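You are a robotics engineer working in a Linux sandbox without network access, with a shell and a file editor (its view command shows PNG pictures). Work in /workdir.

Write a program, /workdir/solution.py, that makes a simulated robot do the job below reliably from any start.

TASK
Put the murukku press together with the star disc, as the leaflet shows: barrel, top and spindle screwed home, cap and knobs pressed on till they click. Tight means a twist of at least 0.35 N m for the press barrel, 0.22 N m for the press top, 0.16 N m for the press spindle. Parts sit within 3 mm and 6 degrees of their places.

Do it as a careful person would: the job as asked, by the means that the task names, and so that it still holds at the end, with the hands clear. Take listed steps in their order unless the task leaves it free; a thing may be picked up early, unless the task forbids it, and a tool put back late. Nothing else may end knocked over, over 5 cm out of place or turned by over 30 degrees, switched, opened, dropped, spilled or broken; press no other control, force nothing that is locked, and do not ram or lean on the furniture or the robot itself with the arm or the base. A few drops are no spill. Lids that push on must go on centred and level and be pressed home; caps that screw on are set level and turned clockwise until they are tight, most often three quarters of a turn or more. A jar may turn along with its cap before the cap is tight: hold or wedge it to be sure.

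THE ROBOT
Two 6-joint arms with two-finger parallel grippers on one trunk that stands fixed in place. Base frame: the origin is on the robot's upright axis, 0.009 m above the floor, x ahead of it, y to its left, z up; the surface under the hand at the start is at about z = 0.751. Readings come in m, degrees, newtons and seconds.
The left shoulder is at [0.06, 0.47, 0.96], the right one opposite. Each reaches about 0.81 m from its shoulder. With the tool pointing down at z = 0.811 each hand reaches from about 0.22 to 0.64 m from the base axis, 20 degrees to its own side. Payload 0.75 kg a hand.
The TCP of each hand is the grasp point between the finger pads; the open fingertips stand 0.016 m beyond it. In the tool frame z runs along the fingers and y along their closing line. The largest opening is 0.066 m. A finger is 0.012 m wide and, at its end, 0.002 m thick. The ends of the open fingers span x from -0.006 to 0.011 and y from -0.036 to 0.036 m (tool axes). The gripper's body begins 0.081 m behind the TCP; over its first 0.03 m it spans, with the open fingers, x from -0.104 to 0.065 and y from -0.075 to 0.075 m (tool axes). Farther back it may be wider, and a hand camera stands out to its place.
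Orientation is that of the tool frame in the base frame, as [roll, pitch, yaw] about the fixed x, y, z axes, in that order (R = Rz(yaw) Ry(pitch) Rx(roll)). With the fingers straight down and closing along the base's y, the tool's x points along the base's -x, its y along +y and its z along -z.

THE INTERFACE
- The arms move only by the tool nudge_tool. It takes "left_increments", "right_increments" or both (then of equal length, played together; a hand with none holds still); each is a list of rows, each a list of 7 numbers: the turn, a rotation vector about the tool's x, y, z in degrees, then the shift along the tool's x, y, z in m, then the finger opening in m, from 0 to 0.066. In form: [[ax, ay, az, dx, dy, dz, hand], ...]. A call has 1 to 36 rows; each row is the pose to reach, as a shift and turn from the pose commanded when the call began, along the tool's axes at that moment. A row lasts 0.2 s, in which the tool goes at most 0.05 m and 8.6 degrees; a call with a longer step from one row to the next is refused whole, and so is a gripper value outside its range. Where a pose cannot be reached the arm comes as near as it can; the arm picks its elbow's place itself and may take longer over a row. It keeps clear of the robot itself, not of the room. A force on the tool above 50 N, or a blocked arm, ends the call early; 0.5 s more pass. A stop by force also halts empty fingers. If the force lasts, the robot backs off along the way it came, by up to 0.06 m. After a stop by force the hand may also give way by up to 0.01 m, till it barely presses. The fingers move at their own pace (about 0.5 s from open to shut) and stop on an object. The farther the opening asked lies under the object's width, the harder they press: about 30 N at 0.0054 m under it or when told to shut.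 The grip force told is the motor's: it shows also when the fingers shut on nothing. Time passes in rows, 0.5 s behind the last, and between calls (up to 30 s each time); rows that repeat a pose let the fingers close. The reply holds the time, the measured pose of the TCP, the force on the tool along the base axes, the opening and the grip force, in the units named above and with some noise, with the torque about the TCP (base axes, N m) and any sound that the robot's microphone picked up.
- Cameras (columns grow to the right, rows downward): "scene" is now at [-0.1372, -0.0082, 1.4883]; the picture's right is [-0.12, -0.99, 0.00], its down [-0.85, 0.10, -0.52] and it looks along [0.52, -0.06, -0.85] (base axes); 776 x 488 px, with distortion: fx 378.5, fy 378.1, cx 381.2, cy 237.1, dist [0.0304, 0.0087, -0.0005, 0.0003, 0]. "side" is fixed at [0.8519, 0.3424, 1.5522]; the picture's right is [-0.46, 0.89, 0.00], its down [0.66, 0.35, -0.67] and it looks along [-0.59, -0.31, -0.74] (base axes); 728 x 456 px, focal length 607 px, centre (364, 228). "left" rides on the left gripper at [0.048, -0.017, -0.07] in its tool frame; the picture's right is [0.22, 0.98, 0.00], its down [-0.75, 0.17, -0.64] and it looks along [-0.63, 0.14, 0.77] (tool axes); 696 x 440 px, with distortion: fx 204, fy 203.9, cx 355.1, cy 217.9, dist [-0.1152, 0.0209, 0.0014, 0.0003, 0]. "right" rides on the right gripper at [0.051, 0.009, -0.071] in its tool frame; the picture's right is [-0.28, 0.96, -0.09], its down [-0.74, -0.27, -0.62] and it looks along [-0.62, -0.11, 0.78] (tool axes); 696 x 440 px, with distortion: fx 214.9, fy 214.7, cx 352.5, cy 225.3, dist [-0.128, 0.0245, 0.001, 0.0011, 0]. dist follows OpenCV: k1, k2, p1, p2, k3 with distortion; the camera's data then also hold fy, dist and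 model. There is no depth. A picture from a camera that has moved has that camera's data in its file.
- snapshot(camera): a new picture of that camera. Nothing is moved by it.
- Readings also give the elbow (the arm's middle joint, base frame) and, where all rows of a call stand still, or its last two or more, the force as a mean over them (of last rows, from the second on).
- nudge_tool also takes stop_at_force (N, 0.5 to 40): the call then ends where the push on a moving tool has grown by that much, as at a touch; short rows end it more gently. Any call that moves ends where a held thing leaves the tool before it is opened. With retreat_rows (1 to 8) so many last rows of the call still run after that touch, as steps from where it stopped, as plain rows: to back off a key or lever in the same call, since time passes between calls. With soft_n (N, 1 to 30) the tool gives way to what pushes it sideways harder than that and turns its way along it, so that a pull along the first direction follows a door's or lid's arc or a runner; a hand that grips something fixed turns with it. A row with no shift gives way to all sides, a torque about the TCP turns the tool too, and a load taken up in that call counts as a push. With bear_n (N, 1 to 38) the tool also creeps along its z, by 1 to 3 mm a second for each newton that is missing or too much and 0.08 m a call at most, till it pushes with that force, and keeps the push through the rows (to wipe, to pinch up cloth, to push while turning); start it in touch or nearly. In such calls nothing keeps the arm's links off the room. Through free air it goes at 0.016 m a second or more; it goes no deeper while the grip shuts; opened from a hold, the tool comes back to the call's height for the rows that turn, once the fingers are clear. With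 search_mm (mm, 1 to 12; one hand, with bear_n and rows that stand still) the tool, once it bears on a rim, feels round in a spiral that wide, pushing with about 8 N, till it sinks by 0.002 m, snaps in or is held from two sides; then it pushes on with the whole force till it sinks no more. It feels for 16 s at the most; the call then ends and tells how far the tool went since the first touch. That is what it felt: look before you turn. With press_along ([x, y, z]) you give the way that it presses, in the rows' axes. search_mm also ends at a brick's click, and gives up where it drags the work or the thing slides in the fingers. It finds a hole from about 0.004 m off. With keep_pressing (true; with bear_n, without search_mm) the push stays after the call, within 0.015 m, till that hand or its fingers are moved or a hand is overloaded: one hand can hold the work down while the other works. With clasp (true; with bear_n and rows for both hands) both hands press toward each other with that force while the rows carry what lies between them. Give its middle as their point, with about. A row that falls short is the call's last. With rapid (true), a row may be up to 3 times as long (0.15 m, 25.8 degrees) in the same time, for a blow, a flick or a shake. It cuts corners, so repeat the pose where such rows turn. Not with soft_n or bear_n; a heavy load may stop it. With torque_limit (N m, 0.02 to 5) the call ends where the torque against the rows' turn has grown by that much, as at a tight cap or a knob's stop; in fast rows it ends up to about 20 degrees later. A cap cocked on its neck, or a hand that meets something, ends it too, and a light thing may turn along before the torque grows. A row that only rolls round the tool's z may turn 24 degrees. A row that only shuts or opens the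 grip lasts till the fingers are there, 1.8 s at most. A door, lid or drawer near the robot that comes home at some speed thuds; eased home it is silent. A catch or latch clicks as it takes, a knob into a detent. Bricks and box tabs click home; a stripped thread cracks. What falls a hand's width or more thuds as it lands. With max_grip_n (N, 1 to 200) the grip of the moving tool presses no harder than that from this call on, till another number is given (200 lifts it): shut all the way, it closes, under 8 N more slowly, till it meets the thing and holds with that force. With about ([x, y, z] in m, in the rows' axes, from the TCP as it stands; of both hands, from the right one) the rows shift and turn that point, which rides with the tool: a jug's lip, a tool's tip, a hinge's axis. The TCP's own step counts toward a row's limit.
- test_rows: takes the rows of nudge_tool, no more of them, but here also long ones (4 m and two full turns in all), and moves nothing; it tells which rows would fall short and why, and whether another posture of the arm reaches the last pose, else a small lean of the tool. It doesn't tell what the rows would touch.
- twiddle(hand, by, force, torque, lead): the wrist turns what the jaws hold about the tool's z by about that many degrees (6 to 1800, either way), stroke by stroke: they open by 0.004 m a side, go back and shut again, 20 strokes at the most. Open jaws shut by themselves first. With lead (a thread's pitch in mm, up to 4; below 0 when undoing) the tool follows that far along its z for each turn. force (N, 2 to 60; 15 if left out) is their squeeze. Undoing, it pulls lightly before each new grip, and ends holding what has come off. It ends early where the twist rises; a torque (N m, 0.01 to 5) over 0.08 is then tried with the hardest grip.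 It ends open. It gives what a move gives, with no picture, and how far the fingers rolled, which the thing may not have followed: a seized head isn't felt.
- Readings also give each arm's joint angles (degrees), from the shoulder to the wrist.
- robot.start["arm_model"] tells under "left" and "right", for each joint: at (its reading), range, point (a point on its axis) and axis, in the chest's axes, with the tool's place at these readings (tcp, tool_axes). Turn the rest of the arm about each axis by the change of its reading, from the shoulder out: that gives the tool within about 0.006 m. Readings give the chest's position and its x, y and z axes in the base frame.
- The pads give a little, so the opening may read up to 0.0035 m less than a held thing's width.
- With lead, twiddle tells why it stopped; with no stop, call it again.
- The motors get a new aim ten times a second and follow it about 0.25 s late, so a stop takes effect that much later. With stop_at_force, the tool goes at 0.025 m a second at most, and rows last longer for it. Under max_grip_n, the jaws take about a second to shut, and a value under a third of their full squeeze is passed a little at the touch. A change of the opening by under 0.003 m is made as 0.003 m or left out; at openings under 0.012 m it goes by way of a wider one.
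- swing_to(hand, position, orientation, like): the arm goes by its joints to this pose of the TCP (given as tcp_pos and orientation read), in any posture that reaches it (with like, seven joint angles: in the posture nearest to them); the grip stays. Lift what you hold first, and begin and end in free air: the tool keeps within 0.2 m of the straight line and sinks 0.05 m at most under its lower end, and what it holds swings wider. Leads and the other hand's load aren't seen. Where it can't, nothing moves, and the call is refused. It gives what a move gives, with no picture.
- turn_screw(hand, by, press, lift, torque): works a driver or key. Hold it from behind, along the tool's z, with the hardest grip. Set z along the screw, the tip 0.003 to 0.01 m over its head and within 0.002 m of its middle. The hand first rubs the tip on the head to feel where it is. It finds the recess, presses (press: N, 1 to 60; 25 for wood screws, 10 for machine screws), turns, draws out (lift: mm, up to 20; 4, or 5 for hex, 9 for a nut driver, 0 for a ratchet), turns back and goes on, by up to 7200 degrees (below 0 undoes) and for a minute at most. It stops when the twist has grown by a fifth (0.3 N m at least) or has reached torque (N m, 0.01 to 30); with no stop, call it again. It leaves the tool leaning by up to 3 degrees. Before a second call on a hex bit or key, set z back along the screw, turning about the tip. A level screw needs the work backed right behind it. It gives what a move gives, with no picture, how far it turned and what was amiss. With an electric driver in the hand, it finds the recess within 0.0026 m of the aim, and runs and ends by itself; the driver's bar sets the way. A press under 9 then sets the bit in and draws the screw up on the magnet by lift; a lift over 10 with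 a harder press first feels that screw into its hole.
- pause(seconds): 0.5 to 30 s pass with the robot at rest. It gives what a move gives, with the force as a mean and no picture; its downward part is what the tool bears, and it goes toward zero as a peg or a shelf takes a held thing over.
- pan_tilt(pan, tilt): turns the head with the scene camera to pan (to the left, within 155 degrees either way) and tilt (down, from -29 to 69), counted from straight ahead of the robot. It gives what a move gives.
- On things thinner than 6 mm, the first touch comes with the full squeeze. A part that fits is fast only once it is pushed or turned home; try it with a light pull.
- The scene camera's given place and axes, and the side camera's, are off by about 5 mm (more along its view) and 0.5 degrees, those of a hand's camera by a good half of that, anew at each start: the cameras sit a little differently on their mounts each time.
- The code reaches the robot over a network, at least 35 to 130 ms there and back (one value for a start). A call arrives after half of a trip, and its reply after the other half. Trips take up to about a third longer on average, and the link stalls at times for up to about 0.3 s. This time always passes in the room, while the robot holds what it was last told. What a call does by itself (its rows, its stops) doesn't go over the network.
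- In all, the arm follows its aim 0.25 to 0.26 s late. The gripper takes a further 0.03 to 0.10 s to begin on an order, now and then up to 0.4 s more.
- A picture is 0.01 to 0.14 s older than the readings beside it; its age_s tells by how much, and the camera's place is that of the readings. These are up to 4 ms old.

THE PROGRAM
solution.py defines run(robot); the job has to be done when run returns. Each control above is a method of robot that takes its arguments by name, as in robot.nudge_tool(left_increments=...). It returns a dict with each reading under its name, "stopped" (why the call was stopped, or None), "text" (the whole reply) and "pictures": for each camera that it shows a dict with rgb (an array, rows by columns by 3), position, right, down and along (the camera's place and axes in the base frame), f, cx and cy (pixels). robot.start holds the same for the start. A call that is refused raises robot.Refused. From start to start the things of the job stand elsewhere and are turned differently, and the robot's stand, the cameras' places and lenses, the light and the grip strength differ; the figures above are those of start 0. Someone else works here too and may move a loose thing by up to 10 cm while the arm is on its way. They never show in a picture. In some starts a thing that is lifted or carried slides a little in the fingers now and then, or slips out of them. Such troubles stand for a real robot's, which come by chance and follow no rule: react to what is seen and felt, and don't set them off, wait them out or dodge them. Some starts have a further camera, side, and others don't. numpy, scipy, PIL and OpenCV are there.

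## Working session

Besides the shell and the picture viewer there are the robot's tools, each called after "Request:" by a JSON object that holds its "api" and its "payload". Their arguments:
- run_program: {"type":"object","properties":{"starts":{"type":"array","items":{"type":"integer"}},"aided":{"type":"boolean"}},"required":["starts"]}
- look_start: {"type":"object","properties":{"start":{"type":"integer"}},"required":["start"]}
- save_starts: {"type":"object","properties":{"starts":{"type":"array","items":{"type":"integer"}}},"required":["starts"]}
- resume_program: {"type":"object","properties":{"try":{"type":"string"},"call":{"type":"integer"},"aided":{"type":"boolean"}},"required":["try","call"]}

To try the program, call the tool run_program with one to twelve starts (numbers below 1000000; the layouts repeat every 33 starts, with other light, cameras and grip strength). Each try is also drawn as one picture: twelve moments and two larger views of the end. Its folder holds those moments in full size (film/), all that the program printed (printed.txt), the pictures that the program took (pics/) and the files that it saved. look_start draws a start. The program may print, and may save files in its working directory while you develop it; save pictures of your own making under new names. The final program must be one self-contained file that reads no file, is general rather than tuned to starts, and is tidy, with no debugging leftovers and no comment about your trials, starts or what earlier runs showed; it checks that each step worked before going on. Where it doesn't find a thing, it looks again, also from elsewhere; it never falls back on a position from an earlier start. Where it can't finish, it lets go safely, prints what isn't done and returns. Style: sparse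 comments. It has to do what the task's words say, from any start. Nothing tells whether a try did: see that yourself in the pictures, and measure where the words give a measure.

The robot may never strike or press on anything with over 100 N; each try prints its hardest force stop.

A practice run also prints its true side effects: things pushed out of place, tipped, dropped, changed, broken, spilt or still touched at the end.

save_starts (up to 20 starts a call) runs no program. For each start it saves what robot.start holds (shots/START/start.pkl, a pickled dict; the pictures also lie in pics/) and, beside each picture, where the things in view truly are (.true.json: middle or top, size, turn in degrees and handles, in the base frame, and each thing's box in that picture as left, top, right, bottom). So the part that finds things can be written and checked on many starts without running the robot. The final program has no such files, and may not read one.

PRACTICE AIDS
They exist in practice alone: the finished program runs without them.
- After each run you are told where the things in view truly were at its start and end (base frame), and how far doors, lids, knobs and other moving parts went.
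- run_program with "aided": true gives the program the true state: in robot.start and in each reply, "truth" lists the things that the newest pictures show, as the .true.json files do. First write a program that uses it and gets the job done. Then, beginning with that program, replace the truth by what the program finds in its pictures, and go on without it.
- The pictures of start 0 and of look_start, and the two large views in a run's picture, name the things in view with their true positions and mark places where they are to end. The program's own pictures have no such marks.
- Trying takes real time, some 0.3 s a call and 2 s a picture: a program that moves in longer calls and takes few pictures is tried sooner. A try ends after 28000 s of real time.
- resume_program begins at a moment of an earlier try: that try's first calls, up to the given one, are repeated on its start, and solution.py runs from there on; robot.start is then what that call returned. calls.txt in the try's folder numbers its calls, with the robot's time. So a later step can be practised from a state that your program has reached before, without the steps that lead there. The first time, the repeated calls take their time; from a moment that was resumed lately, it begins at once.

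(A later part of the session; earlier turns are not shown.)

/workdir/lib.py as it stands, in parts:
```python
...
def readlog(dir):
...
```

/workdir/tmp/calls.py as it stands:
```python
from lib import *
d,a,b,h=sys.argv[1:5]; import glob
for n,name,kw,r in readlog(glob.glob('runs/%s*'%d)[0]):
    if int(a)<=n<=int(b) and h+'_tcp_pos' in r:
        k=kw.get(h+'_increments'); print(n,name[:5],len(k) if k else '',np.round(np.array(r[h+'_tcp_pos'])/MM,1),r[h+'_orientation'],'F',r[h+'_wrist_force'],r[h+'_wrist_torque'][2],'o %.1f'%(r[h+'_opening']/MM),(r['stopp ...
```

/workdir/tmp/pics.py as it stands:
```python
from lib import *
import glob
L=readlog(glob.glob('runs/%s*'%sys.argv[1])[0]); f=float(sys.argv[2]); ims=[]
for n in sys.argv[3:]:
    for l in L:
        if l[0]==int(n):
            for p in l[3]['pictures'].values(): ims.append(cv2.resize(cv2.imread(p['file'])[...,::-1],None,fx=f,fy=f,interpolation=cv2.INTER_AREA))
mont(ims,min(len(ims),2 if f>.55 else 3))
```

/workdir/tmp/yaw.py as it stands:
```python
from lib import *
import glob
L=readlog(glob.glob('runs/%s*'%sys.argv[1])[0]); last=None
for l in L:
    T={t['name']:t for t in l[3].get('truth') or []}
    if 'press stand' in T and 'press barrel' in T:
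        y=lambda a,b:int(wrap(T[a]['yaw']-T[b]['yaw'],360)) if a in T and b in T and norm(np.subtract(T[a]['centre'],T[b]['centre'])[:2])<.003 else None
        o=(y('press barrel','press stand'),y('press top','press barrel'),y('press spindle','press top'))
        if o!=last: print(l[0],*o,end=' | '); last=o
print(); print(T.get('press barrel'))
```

Request:
{"api": "resume_program", "payload": {"try": "032_start6", "call": 585, "aided": true}}

```text
start 6: the program ran to its end; ended at 1176 s after 196 calls; force stops 1, the hardest at 54 N; side effects: none; picture: runs/033_start6/film.png
truly, at the start (base frame, m): press stand middle [0.423, 0.034, 0.793], turned -95.0 degrees; star disc middle [0.373, 0.252, 0.772], turned 77.0 degrees; press piston middle [0.491, 0.217, 0.798], turned 92.0 degrees; cross handle middle [0.42, -0.31, 0.774], turned 94.0 degrees; press barrel middle [0.5, 0.3, 0.8], turned 1.0 degrees; press top middle [0.453, 0.168, 0.778], turned -162.0 degrees; press spindle middle [0.314, -0.15, 0.771], turned -139.0 degrees; spindle cap middle [0.31, 0.224, 0.76], turned 15.0 degrees; wooden knob middle [0.516, -0.275, 0.766], turned 159.0 degrees; wooden knob middle [0.281, -0.304, 0.766], turned -144.0 degrees; spindle board middle [0.392, -0.187, 0.773], turned -96.0 degrees; ribbon disc middle [0.369, 0.167, 0.772], turned -95.0 degrees; murukku leaflet middle [0.617, 0.128, 0.887], turned -95.0 degrees; disc board middle [0.429, 0.243, 0.762], turned -95.0 degrees; pinhole disc middle [0.383, 0.328, 0.772], turned -95.0 degrees; big kneading bowl middle [0.741, -0.196, 0.811], turned -95.0 degrees
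truly, at the end (base frame, m): press stand middle [0.468, 0.122, 0.798], turned 27.0 degrees; star disc middle [0.469, 0.119, 0.825], turned 62.0 degrees; press piston middle [0.512, 0.245, 0.798], turned 65.0 degrees; cross handle middle [0.456, -0.38, 0.765], turned 100.0 degrees; press barrel middle [0.523, -0.065, 0.781], turned -151.0 degrees; press top middle [0.455, 0.261, 0.778], turned -159.0 degrees; press spindle middle [0.425, 0.043, 0.795], turned -162.0 degrees; spindle cap middle [0.31, 0.224, 0.76], turned 15.0 degrees; wooden knob middle [0.516, -0.275, 0.766], turned 159.0 degrees; wooden knob middle [0.281, -0.304, 0.766], turned -144.0 degrees; pinhole disc middle [0.383, 0.328, 0.772], turned -95.0 degrees; bottle cap middle [0.521, -0.49, 0.772], turned -13.0 degrees; press lever middle [0.534, 0.685, 0.822], turned to -0.0 degrees (shut 0.0, open 140.0); press plate middle [0.499, 0.691, 0.788], turned to -0.0 degrees (shut 0.0, open 112.0); puri press middle [0.499, 0.693, 0.788], turned -102.0 degrees; disc board middle [0.429, 0.243, 0.762], turned -95.0 degrees
truly, parts that move: press lever turns from 0 (shut) to 140 (open) degrees: -0 at the start, -0 to -0 on the way, -0 at the end; press plate turns from 0 (shut) to 112 (open) degrees: -0 at the start, -0 to -0 on the way, -0 at the end
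handle: stopped in row 9 (right hand): the held thing left the tool; the commanded pose is now the measured one
handle: no hand can take hold of it
handle: no hand can take hold of it
handle: no hand can take hold of it
handle: no hand can take hold of it
handle: no hand can take hold of it
```

```bash
cd /workdir; ./show 033 'likeliest 0\|   at \|   grip\|watch\|fits\|down'
```

```text
## /workdir/runs/033_start6/out.txt
resumed 912 921
==== handle
 grasp 0.663 right (7.5 21.8 3) 30 False
 grasp 1.58 right (7.5 21.8 3) 30 False
TROUBLE 91 stopped in row 9 (right hand): the held thing left the tool; the commanded pose is now the measured one T [ -12 -502 -33] y100 t90 S [468 122] y27
TROUBLE 172 no hand can take hold of it T [ -12 -502 -33] y100 t90 S [468 122] y27
TROUBLE 178 no hand can take hold of it T [ -12 -502 -33] y100 t90 S [468 122] y27
TROUBLE 184 no hand can take hold of it T [ -12 -502 -33] y100 t90 S [468 122] y27
TROUBLE 190 no hand can take hold of it T [ -12 -502 -33] y100 t90 S [468 122] y27
TROUBLE 196 no hand can take hold of it T [ -12 -502 -33] y100 t90 S [468 122] y27
 self.fetch() File "solution.py", line 1686, in fetch raise Trouble('no hand can take hold of it') <run_path>.Trouble: no hand can take hold of it 
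```

Request:
{"api": "run_program", "payload": {"starts": [1,17], "aided": true}}

```text
start 1: the program ran to its end; ended at 1251 s after 833 calls; force stops 0; side effects: none; picture: runs/034_start1/film.png
truly, at the start (base frame, m): press stand middle [0.407, 0.057, 0.798], turned -95.0 degrees; star disc middle [0.377, 0.277, 0.775], turned 88.0 degrees; press piston middle [0.467, 0.285, 0.803], turned -93.0 degrees; cross handle middle [0.42, -0.091, 0.779], turned 39.0 degrees; press barrel middle [0.47, 0.382, 0.789], turned -16.0 degrees; press top middle [0.471, 0.199, 0.782], turned 104.0 degrees; press spindle middle [0.377, -0.28, 0.774], turned -163.0 degrees; spindle cap middle [0.461, -0.318, 0.764], turned 63.0 degrees; wooden knob middle [0.474, -0.25, 0.778], turned 82.0 degrees; wooden knob middle [0.347, -0.046, 0.778], turned 152.0 degrees; ribbon disc middle [0.368, 0.203, 0.774], turned -95.0 degrees; disc board middle [0.423, 0.273, 0.765], turned -95.0 degrees; pinhole disc middle [0.382, 0.351, 0.775], turned -95.0 degrees; spindle board middle [0.415, -0.163, 0.777], turned -99.0 degrees; murukku leaflet middle [0.624, 0.166, 0.89], turned -92.0 degrees
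truly, at the end (base frame, m): press stand middle [0.385, 0.068, 0.798], turned -150.0 degrees; star disc middle [0.386, 0.067, 0.826], turned -107.0 degrees; press piston middle [0.386, 0.067, 0.866], turned 133.0 degrees; cross handle middle [0.386, 0.068, 0.982], turned 66.0 degrees; press barrel middle [0.385, 0.068, 0.867], turned 24.0 degrees; press top middle [0.385, 0.068, 0.911], turned -91.0 degrees; press spindle middle [0.385, 0.068, 0.946], turned 69.0 degrees; spindle cap middle [0.385, 0.068, 0.988], turned 4.0 degrees; wooden knob middle [0.408, 0.119, 0.994], turned -96.0 degrees; wooden knob middle [0.363, 0.017, 0.994], turned -147.0 degrees; pinhole disc middle [0.381, 0.352, 0.775], turned -95.0 degrees; press lever middle [0.496, 0.713, 0.825], turned to -0.0 degrees (shut 0.0, open 140.0); bottle cap middle [0.562, -0.451, 0.776], turned -56.0 degrees; disc board middle [0.422, 0.274, 0.765], turned -95.0 degrees; press plate middle [0.473, 0.739, 0.791], turned to -0.0 degrees (shut 0.0, open 112.0); puri press middle [0.473, 0.74, 0.791], turned -140.0 degrees
truly, parts that move: press lever turns from 0 (shut) to 140 (open) degrees: -0 at the start, -0 to -0 on the way, -0 at the end; press plate turns from 0 (shut) to 112 (open) degrees: -0 at the start, -0 to -0 on the way, -0 at the end
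top: it does not sit in its place

start 17: the program ran to its end; ended at 1132 s after 838 calls; force stops 3, the hardest at 50 N; side effects: mp spindle is still touched; picture: runs/034_start17/film.png
truly, at the start (base frame, m): press stand middle [0.516, -0.059, 0.806], turned -69.0 degrees; star disc middle [0.405, 0.146, 0.787], turned 113.0 degrees; press piston middle [0.502, 0.098, 0.812], turned 91.0 degrees; cross handle middle [0.516, -0.383, 0.789], turned 39.0 degrees; press barrel middle [0.497, 0.327, 0.795], turned -99.0 degrees; press top middle [0.346, 0.301, 0.785], turned 22.0 degrees; press spindle middle [0.679, -0.207, 0.779], turned 176.0 degrees; spindle cap middle [0.519, -0.32, 0.783], turned -26.0 degrees; wooden knob middle [0.466, -0.292, 0.784], turned -177.0 degrees; wooden knob middle [0.689, -0.312, 0.78], turned -85.0 degrees; ribbon disc middle [0.426, 0.067, 0.787], turned -75.0 degrees; pinhole disc middle [0.388, 0.215, 0.787], turned -75.0 degrees; disc board middle [0.452, 0.153, 0.777], turned -75.0 degrees; spindle board middle [0.559, -0.282, 0.788], turned -83.0 degrees; murukku leaflet middle [0.667, 0.108, 0.902], turned -75.0 degrees
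truly, at the end (base frame, m): press stand middle [0.509, -0.081, 0.806], turned 44.0 degrees; star disc middle [0.51, -0.082, 0.832], turned 160.0 degrees; press piston middle [0.51, -0.081, 0.868], turned -84.0 degrees; cross handle middle [0.516, -0.383, 0.789], turned 39.0 degrees; press barrel middle [0.509, -0.081, 0.869], turned 73.0 degrees; press top middle [0.509, -0.081, 0.909], turned 150.0 degrees; press spindle middle [0.509, -0.082, 0.962], turned 126.0 degrees; spindle cap middle [0.519, -0.32, 0.783], turned -26.0 degrees; wooden knob middle [0.466, -0.292, 0.784], turned -177.0 degrees; wooden knob middle [0.689, -0.312, 0.78], turned -85.0 degrees; ribbon disc middle [0.426, 0.067, 0.787], turned -75.0 degrees; press lever middle [0.388, 0.58, 0.837], turned to -0.0 degrees (shut 0.0, open 140.0); spindle board middle [0.559, -0.282, 0.788], turned -83.0 degrees; murukku leaflet middle [0.667, 0.108, 0.902], turned -75.0 degrees; press plate middle [0.359, 0.599, 0.803], turned to -0.0 degrees (shut 0.0, open 112.0); puri press middle [0.359, 0.6, 0.803], turned -125.0 degrees
truly, parts that move: press lever turns from 0 (shut) to 140 (open) degrees: -0 at the start, -0 to -0 on the way, -0 at the end; press plate turns from 0 (shut) to 112 (open) degrees: -0 at the start, -0 to -0 on the way, -0 at the end
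barrel: the fingers did not close on it
barrel: stopped in row 4 (right hand): the force on the tool passed its limit at 50 N (the readings are from after the stop); the commanded pose is now the measured one
top: stopped in row 3 (right hand): the force on the tool passed its limit at 50 N (the readings are from after the stop); the commanded pose is now the measured one
top: stopped in row 4 (right hand): the force on the tool passed its limit at 50 N (the readings are from after the stop); the commanded pose is now the measured one
spindle: it does not go in
```

```bash
cd /workdir; ./show 034 'likeliest\|   at \|   grip\|watch\|fits\|down\|   press\|twist\|  load\|settled\|stroke '
```

```text
## /workdir/runs/034_start1/out.txt
MARK survey 92 clock 123 real 123
==== disc
 grasp 1.03 left (1.2 47.5 3.5) 10 False
 INSPECT 120 0.925 -0.788 1.7 0.744 T [ 0 0 28] y-53 t0 S [409 61] y-97
MARK disc 124 clock 168 real 187
==== barrel
 grasp 0.168 left (48 50 9) 40 False
 INSPECT 161 0.665 6.66 0.225 0.471 T [ 0 0 76] y175 t0 S [408 61] y-97
 strokes left 338 0
 TIGHT 0.575 T [ 0 0 69] y67 t0 S [410 61] y-112
 INSPECT 211 0.329 0.491 0.199 0.547 T [ 0 0 69] y67 t0 S [410 61] y-112
MARK barrel 214 clock 334 real 375
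==== piston
 grasp 0.17 left (65 20 6) 10 False
 INSPECT 267 0.433 0.572 0.274 0.494 T [ 0 0 68] y171 t0 S [410 61] y-112
MARK piston 272 clock 405 real 455
==== top
 grasp 0.217 left (27 26 4) 20 False
 INSPECT 317 0.327 6.23 0.683 0.512 T [ 0 0 120] y37 t0 S [409 61] y-112
 strokes left 338 0
 TIGHT 0.424 T [ 0 0 113] y-72 t0 S [398 63] y-132
 INSPECT 368 1.39 6.51 1.25 0.179 T [ 0 0 113] y-72 t0 S [398 63] y-132
TROUBLE 368 it does not sit in its place T [ 0 0 113] y-72 t0 S [398 63] y-132
 INSPECT 385 0.424 -0.493 0.927 0.507 T [ 0 0 113] y-72 t0 S [398 63] y-132
 strokes left 338 0
 TIGHT 0.629 T [ 0 0 113] y-90 t0 S [386 67] y-149
 INSPECT 406 0.0874 0.234 1.22 0.485 T [ 0 0 113] y-90 t0 S [386 67] y-149
MARK top 409 clock 640 real 761
==== spindle
 grasp 0.436 right (55 22 4) 40 False
 INSPECT 453 0.609 17 0.691 0.364 T [ 0 0 166] y-175 t0 S [386 67] y-149
 strokes left 338 0
 TIGHT 0.339 T [ 0 0 148] y68 t0 S [386 68] y-150
 INSPECT 509 0.459 0.159 0.0309 0.397 T [ 0 0 148] y68 t0 S [386 68] y-150
MARK spindle 514 clock 827 real 1023
==== handle
 grasp 2.93 right (8.5 21.8 2) 50 False
 INSPECT 553 0.25 9.39 0.726 0.442 T [ -1 0 194] y96 t2 S [386 68] y-150
 INSPECT 574 0.758 -0.677 0.19 0.433 T [ -1 0 184] y69 t0 S [386 68] y-150
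MARK handle 579 clock 941 real 1149
==== cap
 grasp 1.63 right (7 17.6 3) 30 False
 grasp 1.61 right (7 17.6 3) 30 False
knob 0.506
 grasp 1.43 right (7 17.6 3) 30 False
 push 2 [0. 0. 0.] 4.6 
 push 4.5 [-0.1 -0. -0. ] 4.73 
 push 7 [-0.4 -0.4 -0.3] 7.31 
 push 9.5 [-1.3 -2.3 -0.4] 10.9 
 push 12 [-1.7 -2.7 -0.5] 8.87 
 push 14.5 [-1.6 -2.6 -0.7] 15 
 push 17 [-2. -3.3 -0.6] 17.6 
 push 19.5 [-2.7 -4.5 -1.1] 15 snap
 INSPECT 720 0.186 -1.29 0.208 0.593 T [ 0 0 190] y4 t0 S [385 68] y-150
MARK cap 724 clock 1111 real 1335
==== knob
 grasp 1.45 right (20.5 22.8 5) 50 False
 push 2 [0. 0. 0.] 2.6 
 push 4.5 [ 0.6 -1. -0.1] -1.07 
 push 7 [-0. -1.2 -0.1] 4.17 
 push 9.5 [-0.9 -2.6 0.1] 5.67 
 push 12 [-0.6 -2.9 -0.3] 8.84 snap
 INSPECT 774 0.0891 0.726 0.154 0.586 T [ 21 51 196] y-94 t0 S [385 68] y-150
MARK knob 778 clock 1177 real 1419
==== knob
 grasp 3.36 right (20.5 22.8 2.5) 100 False
 push 2 [0. 0. 0.] 6.2 
 push 4.5 [-0. 0.2 -0.7] 8.83 snap
 INSPECT 828 0.15 0.202 1.44 0.544 T [ 23 51 196] y-96 t0 S [385 68] y-150
MARK knob 833 clock 1250 real 1506
ALL DONE
## /workdir/runs/034_start17/out.txt
spindle 0.535
MARK survey 92 clock 117 real 119
==== disc
 grasp 3.47 left (1.2 47.5 3.5) 40 False
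 INSPECT 142 0.493 -0.496 0.851 0.722 T [ 1 -1 26] y47 t0 S [515 -59] y-69
MARK disc 145 clock 177 real 198
==== barrel
 grasp 2.04 left (48 50 9) 80 False
 route -5.11
spindle 0.529
 grasp 1.8 left (48 50 9) 70 False
 route -5.12
 INSPECT 278 0.92 -0.249 0.968 0.412 T [ 0 0 69] y-34 t0 S [515 -60] y-69
 strokes right 150 30
TROUBLE 289 the fingers did not close on it T [ 0 0 69] y-34 t0 S [516 -59] y-69
 INSPECT 305 0.59 6.75 0.286 0.375 T [ 0 0 69] y-34 t0 S [516 -59] y-69
 strokes right 135 24
TROUBLE 385 stopped in row 4 (right hand): the force on the tool passed its limit at 50 N (the readings are from after the stop); the commanded pose is now the measured one T [ 0 0 63] y-88 t0 S [509 -70] y-124
 INSPECT 401 0.51 0.342 0.818 0.369 T [ 0 0 63] y-88 t0 S [509 -70] y-124
 strokes right 150 18
 TIGHT 0.568 T [ 0 0 63] y-147 t0 S [508 -74] y178
 INSPECT 425 0.649 0.253 0.142 0.507 T [ 0 0 63] y-147 t0 S [508 -74] y178
MARK barrel 429 clock 599 real 678
==== piston
 grasp 1.3 left (65 20 6) 50 False
 INSPECT 481 0.304 0.505 0.79 0.604 T [-1 0 62] y51 t0 S [508 -74] y178
MARK piston 484 clock 661 real 745
==== top
 grasp 0.838 left (27 26 4) 50 False
 INSPECT 531 0.404 5.77 0.269 0.495 T [ 0 0 109] y-80 t0 S [508 -74] y178
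 strokes right 150 30
TROUBLE 613 stopped in row 3 (right hand): the force on the tool passed its limit at 50 N (the readings are from after the stop); the commanded pose is now the measured one T [ 0 0 103] y-110 t0 S [507 -76] y143
 INSPECT 627 0.409 0.0478 0.449 0.45 T [ 0 0 103] y-110 t0 S [507 -76] y143
 strokes right 135 18
TROUBLE 641 stopped in row 4 (right hand): the force on the tool passed its limit at 50 N (the readings are from after the stop); the commanded pose is now the measured one T [ 0 0 103] y-152 t0 S [507 -77] y101
 INSPECT 655 0.188 -0.149 0.47 0.471 T [ 0 0 103] y-152 t0 S [507 -77] y101
 strokes right 135 18
 TIGHT 0.586 T [ 0 0 103] y156 t0 S [506 -80] y50
 INSPECT 679 0.204 -0.372 0.388 0.529 T [ 0 0 103] y156 t0 S [506 -80] y50
MARK top 683 clock 986 real 1268
==== spindle
 grasp 7.66 right (36 10.8 3) 90 False
TROUBLE 829 it does not go in T [ 0 0 157] y130 t0 S [508 -85] y46
 bench.go(arm, arm.solve(shifted(tool, 0.04 * Z), arm.solve(tool)[4]), arm.load) File "solution.py", line 1018, in go raise Trouble(self.bot.reply['stopped']) <run_path>.Trouble: stopped in row 1 (right hand): the arm was blocked; the commanded pose is now the measured one 
```

```bash
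cd /workdir && ./show 034_start1/ 'likeliest\|   at \|   grip\|watch\|fits\|down' | sed -n '/==== top/,/MARK top/p' | sed -n '/strokes/,$p' | cut -c1-100 | sed 's/T \[.*S/S/'; ./py tmp/yaw.py 034_start1/ | tr '|' '\n' | awk '$1>355 && $1<410' | tr '\n' '|'
```

```text
grep: /workdir/runs/034_start1/*/out.txt: No such file or directory
Traceback (most recent call last):
  File "/workdir/tmp/yaw.py", line 3, in <module>
    L=readlog(glob.glob('runs/%s*'%sys.argv[1])[0]); last=None
  File "/workdir/lib.py", line 6, in readlog
    L=[]; f=open(dir+'/log.pkl','rb')
            ~~~~^^^^^^^^^^^^^^^^^^^^^
NotADirectoryError: [Errno 20] Not a directory: 'runs/034_start1/mark_124.pkl/log.pkl'
```

```bash
cd /workdir && ./show 034_start17 'likeliest\|   at \|   grip\|watch\|fits\|down\|press' | sed -n '/INSPECT 305/,/MARK barrel/p' | cut -c1-100| tail -32 ;  ./show 034_start17 'likeliest 0\|   at \|   grip\|fits\|down\|press' | sed -n '/==== spindle/,$p' | cut -c1-100 | head -24
```

```text
 stroke 321 5.69 17 [ 0.6 -0.3 1.2] 0.0628 47.5 T [ 0 0 68] y73 t0 S [515 -61] y-69
 stroke 327 4.94 17 [-0.1 1. 0.4] 0.234 47.7 T [ 0 0 67] y-56 t0 S [515 -61] y-69
 stroke 334 4.26 17 [-0.3 0.7 -0.7] 0.14 46.2 T [ 0 0 66] y173 t0 S [515 -61] y-69
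 stroke 340 3.5 17 [ 0.4 0.1 -0.7] -0.161 47.2 T [ 0 0 66] y45 t0 S [515 -62] y-68
 stroke 347 2.7 17 [-0.2 0.1 0.8] 0.189 47.7 T [ 0 0 65] y-83 t0 S [514 -62] y-68
 stroke 354 2.12 17 [-0.5 0.7 -0.5] 0.248 47 T [ 0 0 64] y147 t0 S [514 -63] y-67
 stroke 360 1.12 17 [-0.5 1.3 -0.3] 0.0664 46.3 T [ 0 0 64] y21 t0 S [514 -63] y-67
 stroke 367 0.483 7 [-0.8 0. -0.5] 0.283 47.5 T [ 0 0 63] y-30 t0 S [514 -63] y-69
 twist 0 -0.15 -10 8.64 [-0.1 -0.5 0. -0. ]
 twist 1 0.103 -14 14.6 [-0.4 -1.3 0.1 -1.1]
 twist 2 0.0991 -18 19.3 [-1.2 -2.1 0.2 -2. ]
 twist 3 0.0765 -18.7 20.4 [-1.5 -2.4 0. -3.3]
 stroke 378 0.334 7 [ 0.3 -1.3 -0.3] 0.252 46.2 T [ 0 0 63] y-82 t0 S [514 -66] y-119
 twist 0 -0.0871 -10 9.02 [-0.3 -0.4 0.1 -0.3]
 twist 1 -0.0289 -14 14.1 [-1.5 -2.1 0. -1. ]
 twist 2 0.354 -14 15.9 [-2.3 -2.4 0.1 -2.2]
 twist 3 0.403 -22 25.2 [-2.7 -2.8 0.1 -3.1]
 twist 4 0.516 -26 30.5 [-3.3 -3.3 -0.2 -4.2]
 twist 5 0.584 -30 36.3 [-3.5 -3.5 -0.3 -5.2]
TROUBLE 385 stopped in row 4 (right hand): the force on the tool passed its limit at 50 N (the readi
 INSPECT 401 0.51 0.342 0.818 0.369 T [ 0 0 63] y-88 t0 S [509 -70] y-124
 strokes right 150 18
 stroke 409 0.342 8 [-0.4 -1.4 -0.5] 0.252 46.2 T [ 0 0 63] y-142 t0 S [510 -71] y-178
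 twist 0 0.108 -10 9.03 [ 0. -0.2 0.1 -0.1]
 twist 1 0.139 -14 14.7 [-0.6 -1.1 0.1 -1.1]
 twist 2 0.314 -18 21.1 [-0.8 -1.4 0.1 -1.6]
 twist 3 0.515 -22 27.1 [-1. -2.2 -0.1 -2.7]
 twist 4 0.568 -26 32.6 [-1.5 -2.8 0. -3.7]
 twist 5 0.705 -30 37.6 [-2.3 -3.3 -0.2 -4.7]
 TIGHT 0.568 T [ 0 0 63] y-147 t0 S [508 -74] y178
 INSPECT 425 0.649 0.253 0.142 0.507 T [ 0 0 63] y-147 t0 S [508 -74] y178
MARK barrel 429 clock 599 real 678
==== spindle
 grasp 7.66 right (36 10.8 3) 90 False
 watch left 0.185 22 -90 15 0.291 1
 load 701 [ 1. -0.5 22.3] 0.392 T [ 1 -1 179] y126 t0 S [506 -80] y50
 load 704 [-0.3 -0.1 5.9] 0.576 T [ 1 -1 162] y126 t0 S [506 -80] y50
 settled False [-0.9 0.3 0.2]
 load 718 [0.3 0.7 0.3] 1.13 T [ 0 0 157] y127 t0 S [506 -81] y50
 load 721 [ 2.4 -2.3 7.5] 0.443 T [ 3 -4 164] y127 t1 S [506 -81] y50
 settled True [0.2 0.1 1.9]
 load 727 [ 0.1 -0.2 0.5] 1.3 T [ 0 0 157] y139 t0 S [506 -82] y50
 load 730 [-0.5 0.7 0.4] 0.337 T [ 0 0 157] y139 t0 S [506 -82] y50
 settled False [ 0.9 -0. 0.2]
 load 744 [ 0.1 0.3 -0.4] 0.139 T [ 0 0 157] y138 t0 S [508 -83] y49
 load 747 [ 0.2 0.5 -0.4] 0.218 T [ 0 0 157] y138 t0 S [508 -83] y49
 settled False [-1.1 0. -0.3]
 load 761 [-0.4 1. 0.3] 0.185 T [ 0 0 157] y136 t0 S [507 -81] y48
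 load 764 [-0.5 0.9 0.3] 0.246 T [ 0 0 157] y136 t0 S [507 -81] y48
 settled False [-0.8 -0.5 0.2]
 load 778 [ 0.1 -0.3 0.4] 0.303 T [ 0 0 157] y134 t0 S [507 -83] y48
 load 781 [-0.1 0.3 -0.6] 0.205 T [ 0 -1 157] y134 t0 S [507 -83] y48
 settled False [ 0.7 0.9 -0.6]
 load 795 [ 0.2 0.1 -0.4] 0.141 T [ 0 0 157] y132 t0 S [508 -83] y47
 load 798 [-0.3 0.1 -0.4] 0.345 T [ 0 0 157] y131 t0 S [508 -83] y46
 settled False [-1.4 -0.1 -0.5]
```

```bash
cd /workdir && cat > show <<'E'
#!/bin/sh
# show RUN[_startN] [pattern to drop]
d=/workdir/runs/$1; [ -d $d ] || d="$d*"
for f in $d/out.txt; do echo "## $f"; grep -v "${2:-likeliest 0\|   press\|   at \|   grip\|watch\|fits}" $f | sed 's/  */ /g'; done
E
sed -i "s/glob.glob('runs\/%s\*'%sys.argv\[1\])\[0\]/sorted(glob.glob('runs\/%s*'%sys.argv[1]))[0]/" tmp/yaw.py tmp/pics.py tmp/calls.py
./py -c "
from lib import *
for r,ns in (('032_start6',(326,333,460)),('034_start1',(440,446,453,509)),('034_start17',(718,744))):
  L=readlog('runs/'+r)
  for n in ns:
    T={t['name']:t for t in L[n][3]['truth']}; print(r,n,[(T[k]['size'][2],T[k]['foot_top_z'],T[k]['yaw']) for k in('press top','press spindle')])
"; ./show 034_start1 | sed -n '/==== spindle/,/strokes/p' | cut -c1-80; ./py tmp/pics.py 034_start17 1 743 744;  ./show 034_start1 'likeliest\|   at \|   grip\|watch\|fits\|down' | sed -n '/==== top/,/MARK top/p' | sed -n '/strokes/,$p' | cut -c1-100 | sed 's/T \[.*S/S/' | tail -n +7
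```

```text
032_start6 326 [(0.032, [0.885, 0.917], 88.0), (0.082, [0.914, 0.996], -88.0)]
032_start6 333 [(0.032, [0.885, 0.917], 87.0), (0.082, [0.913, 0.995], -164.0)]
032_start6 460 [(0.032, [0.885, 0.917], 46.0), (0.082, [0.894, 0.976], -142.0)]
034_start1 440 [(0.034, [0.894, 0.928], -90.0), (0.085, [0.929, 1.015], -99.0)]
034_start1 446 [(0.034, [0.894, 0.928], -90.0), (0.085, [0.921, 1.006], -175.0)]
034_start1 453 [(0.034, [0.894, 0.928], -90.0), (0.085, [0.921, 1.006], -175.0)]
034_start1 509 [(0.034, [0.894, 0.928], -91.0), (0.085, [0.904, 0.989], 68.0)]
034_start17 718 [(0.031, [0.894, 0.925], 156.0), (0.078, [0.931, 1.009], 127.0)]
034_start17 744 [(0.031, [0.894, 0.925], 155.0), (0.078, [0.924, 1.002], 138.0)]
==== spindle
 grasp 0.436 right (55 22 4) 40 False
 load 429 [ 0.5 1.6 21.3] 1.08 T [ 1 2 193] y-99 t1 S [386 67] y-149
 load 432 [ 0.7 -0.2 2. ] 0.232 T [ 1 1 173] y-99 t1 S [386 67] y-149
 settled False [-0.3 0.5 3. ]
 down [0.9 0. 0.3] 1
 down [-0. -0.2 -4.1] 0.6
 load 446 [ 0.4 -0.4 -4.4] 0.403 T [ 0 0 167] y-100 t0 S [386 67] y-149
 likeliest 1 0.0655 0.364 0.163 [-0.3 -0.2 17.9]
 INSPECT 453 0.609 17 0.691 0.364 T [ 0 0 166] y-175 t0 S [386 67] y-149
 strokes left 338 0
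 press 0.597 0.597 1 [-0.5 0. ] [0.2]
 stroke 355 1.44 34 [-3.4 -2.2 -1.8] 0.202 25 S [398 63] y-132
 twist 0 0.129 -10 15.5 [ 0.3 -0. -0.1 0. ]
 twist 1 0.258 -14 11.2 [ 0.2 -0. -0.1 -0.1]
 twist 2 0.424 -18 19.4 [ 0.4 -0.2 -0.2 -1.2]
 twist 3 0.545 -22 23.8 [ 0.5 -0.3 -0.2 -2. ]
 TIGHT 0.424 S [398 63] y-132
 press 0.155 0.251 13 [-4.8 0.9] [0.7 0.5]
 INSPECT 368 1.39 6.51 1.25 0.179 S [398 63] y-132
TROUBLE 368 it does not sit in its place S [398 63] y-132
 press 0.168 0.351 5 [-5.7 1.2] [0.4 1.5]
 INSPECT 385 0.424 -0.493 0.927 0.507 S [398 63] y-132
 strokes left 338 0
 stroke 393 -0.493 10 [-1.7 -0.8 0.5] 0.842 23.5 S [386 67] y-149
 twist 0 0.0544 -10 9.22 [ 0. 0.1 -0. -0. ]
 twist 1 0.321 -14 12.8 [ 0. 0.1 -0.1 -0.1]
 twist 2 0.629 -18 15.2 [ 0. 0.2 -0.1 -0.3]
 twist 3 0.801 -22 21.3 [ 0. 0.2 -0.1 -0.8]
 TIGHT 0.629 S [386 67] y-149
 press 0.0976 0.442 31 [-13.3 5.3] [0.9 0.2]
 INSPECT 406 0.0874 0.234 1.22 0.485 S [386 67] y-149
MARK top 409 clock 640 real 761
```

View /workdir/tmp/a.png

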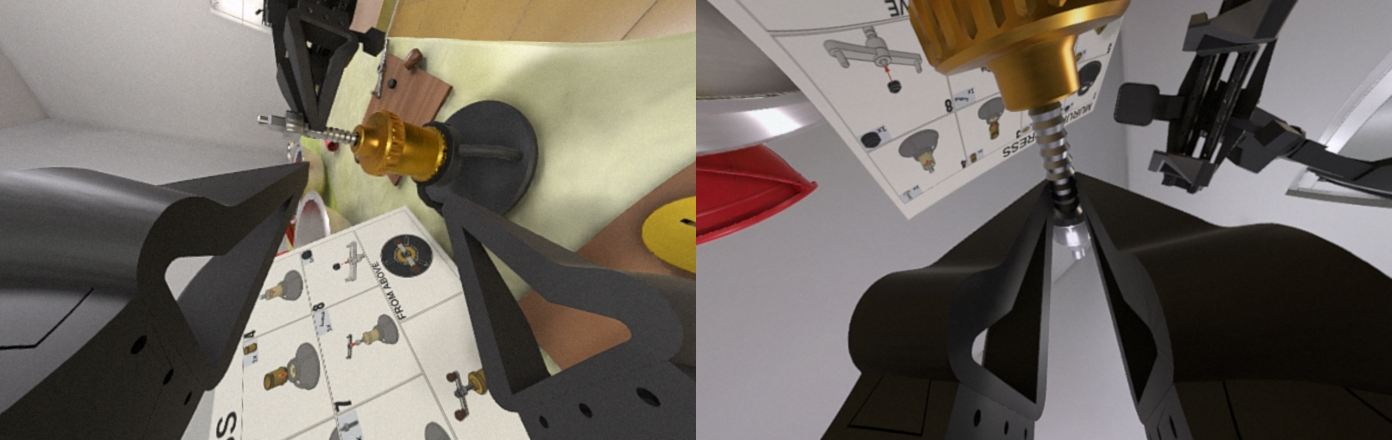

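```bash
cd /workdir; ./py -c "
from lib import *
L=readlog('runs/034_start1')
for n in list(range(352,362))+list(range(391,400)):
    l=L[n]; r=l[3]; T={t['name']:t for t in r['truth']}
    if 'left_opening' in r: print(n,l[1][:5],len(l[2].get('left_increments',[])),np.array(r['left_tcp_pos'])*1e3,r['left_joint angles'][6],r['left_opening'],r['left_gripper_force'],r['left_wrist_torque'][2],T['press stand']['centre'],T['press stand']['yaw'],T['press stand']['tilt'],T['press top']['centre'],T['press top']['yaw'],r.get('heard',''))
"; ./py tmp/calls.py 034_start17 829 838 right
```

```text
352 nudge 2 [410.8  59.7 927.9] 101.9 0.0263 32.7 -0.05 [0.409, 0.062, 0.798] -113.0 0 [0.409, 0.062, 0.912] 131.0 
353 nudge 36 [403.6  57.  926. ] -152.2 0.025 32.3 0.16 [0.398, 0.063, 0.798] -132.0 0 [0.398, 0.063, 0.911] -72.0 
354 nudge 1 [403.6  57.  926. ] -152.2 0.025 32.6 0.18 [0.398, 0.063, 0.798] -132.0 0 [0.398, 0.063, 0.911] -72.0 
355 nudge 4 [403.9  57.  925.9] -152.2 0.025 32.8 0.06 [0.398, 0.063, 0.798] -132.0 0 [0.398, 0.063, 0.911] -72.0 
356 nudge 4 [403.8  57.  925.9] -152.3 0.025 32.6 0.3 [0.398, 0.063, 0.798] -132.0 0 [0.398, 0.063, 0.911] -72.0 
357 nudge 4 [404.   56.8 925.8] -153.4 0.0248 32.5 0.37 [0.398, 0.063, 0.798] -132.0 0 [0.398, 0.063, 0.911] -72.0 
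358 nudge 4 [404.1  56.7 925.8] -154.2 0.0247 33.4 0.48 [0.398, 0.063, 0.798] -132.0 0 [0.398, 0.063, 0.911] -72.0 
359 nudge 2 [403.9  56.5 925.9] -154.2 0.0247 32.8 0.07 [0.398, 0.063, 0.798] -132.0 0 [0.398, 0.063, 0.911] -72.0 
360 nudge 2 [403.9  56.5 925.9] -154.2 0.0418 0.1 0.01 [0.398, 0.063, 0.798] -132.0 0 [0.398, 0.063, 0.911] -72.0 
361 nudge 6 [403.4  57.1 953.7] -154.0 0.0418 0.1 0.02 [0.398, 0.063, 0.798] -132.0 0 [0.398, 0.063, 0.911] -72.0 
391 nudge 13 [395.3  59.9 927.3] -149.4 0.0235 32.8 0.79 [0.386, 0.067, 0.798] -149.0 0 [0.386, 0.067, 0.911] -90.0 
392 nudge 4 [395.3  60.  927.3] -149.5 0.0235 33.2 0.05 [0.386, 0.067, 0.798] -149.0 0 [0.386, 0.067, 0.911] -90.0 
393 nudge 4 [395.3  60.  927.2] -149.6 0.0235 33.1 0.3 [0.386, 0.067, 0.798] -149.0 0 [0.386, 0.067, 0.911] -90.0 
394 nudge 4 [395.3  60.1 927.2] -149.8 0.0235 32.9 0.63 [0.386, 0.067, 0.798] -149.0 0 [0.386, 0.067, 0.911] -90.0 
395 nudge 4 [395.3  60.1 927.2] -150.3 0.0235 33.3 0.77 [0.386, 0.067, 0.798] -149.0 0 [0.386, 0.067, 0.911] -90.0 
396 nudge 2 [395.   60.1 927.4] -150.3 0.0235 32.8 0.03 [0.386, 0.067, 0.798] -149.0 0 [0.386, 0.067, 0.911] -91.0 
397 nudge 2 [393.9  61.2 925.7] -150.3 0.0415 0.1 0.03 [0.386, 0.067, 0.798] -149.0 0 [0.386, 0.067, 0.911] -90.0 
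398 nudge 6 [393.4  62.1 951.7] -150.3 0.0415 0.1 0.01 [0.386, 0.067, 0.798] -149.0 0 [0.386, 0.067, 0.911] -90.0 
399 swing 0 [394.1  61.8 952.8] -150.3 0.0415 0.1 -0.02 [0.386, 0.067, 0.798] -149.0 0 [0.386, 0.067, 0.911] -90.0 
830 nudge  [ 508.3 -102.5  961.6] [-24.2, 88.8, 28.2] F [-8.6, -4.0, -1.5] 0.0 o 10.4  
831 nudge  [ 508.3 -102.5  961.6] [-24.1, 88.8, 28.3] F [-8.5, -4.7, -1.6] 0.02 o 10.4  
832 swing  [ 508.3 -102.5  961.6] [-24.0, 88.8, 28.4] F [-10.0, -5.3, -0.8] 0.0 o 10.4  
833 nudge 18 [ 509.7 -100.4  962.8] [178.1, 87.2, -129.2] F [1.8, 2.0, 0.5] -0.13 o 10.4 row 10 (right hand): the arm was blocked; the com 
834 swing  [ 509.7 -100.4  962.8] [-177.7, 87.2, -125.0] F [0.9, -1.3, -3.3] 0.03 o 10.4  
835 swing  [ 509.7 -100.4  962.7] [-175.8, 87.2, -123.1] F [0.4, -0.6, -2.3] 0.03 o 10.4  
836 swing  [510.  -98.6 963.7] [176.0, 81.6, -131.0] F [9.6, 7.2, -27.8] 0.08 o 10.5  
838 nudge 33 [509.8 -98.6 964.2] [178.9, 81.3, -128.0] F [-1.4, -0.8, -0.8] -0.02 o 10.5 row 1 (right hand): the arm was blocked; the comm 
```

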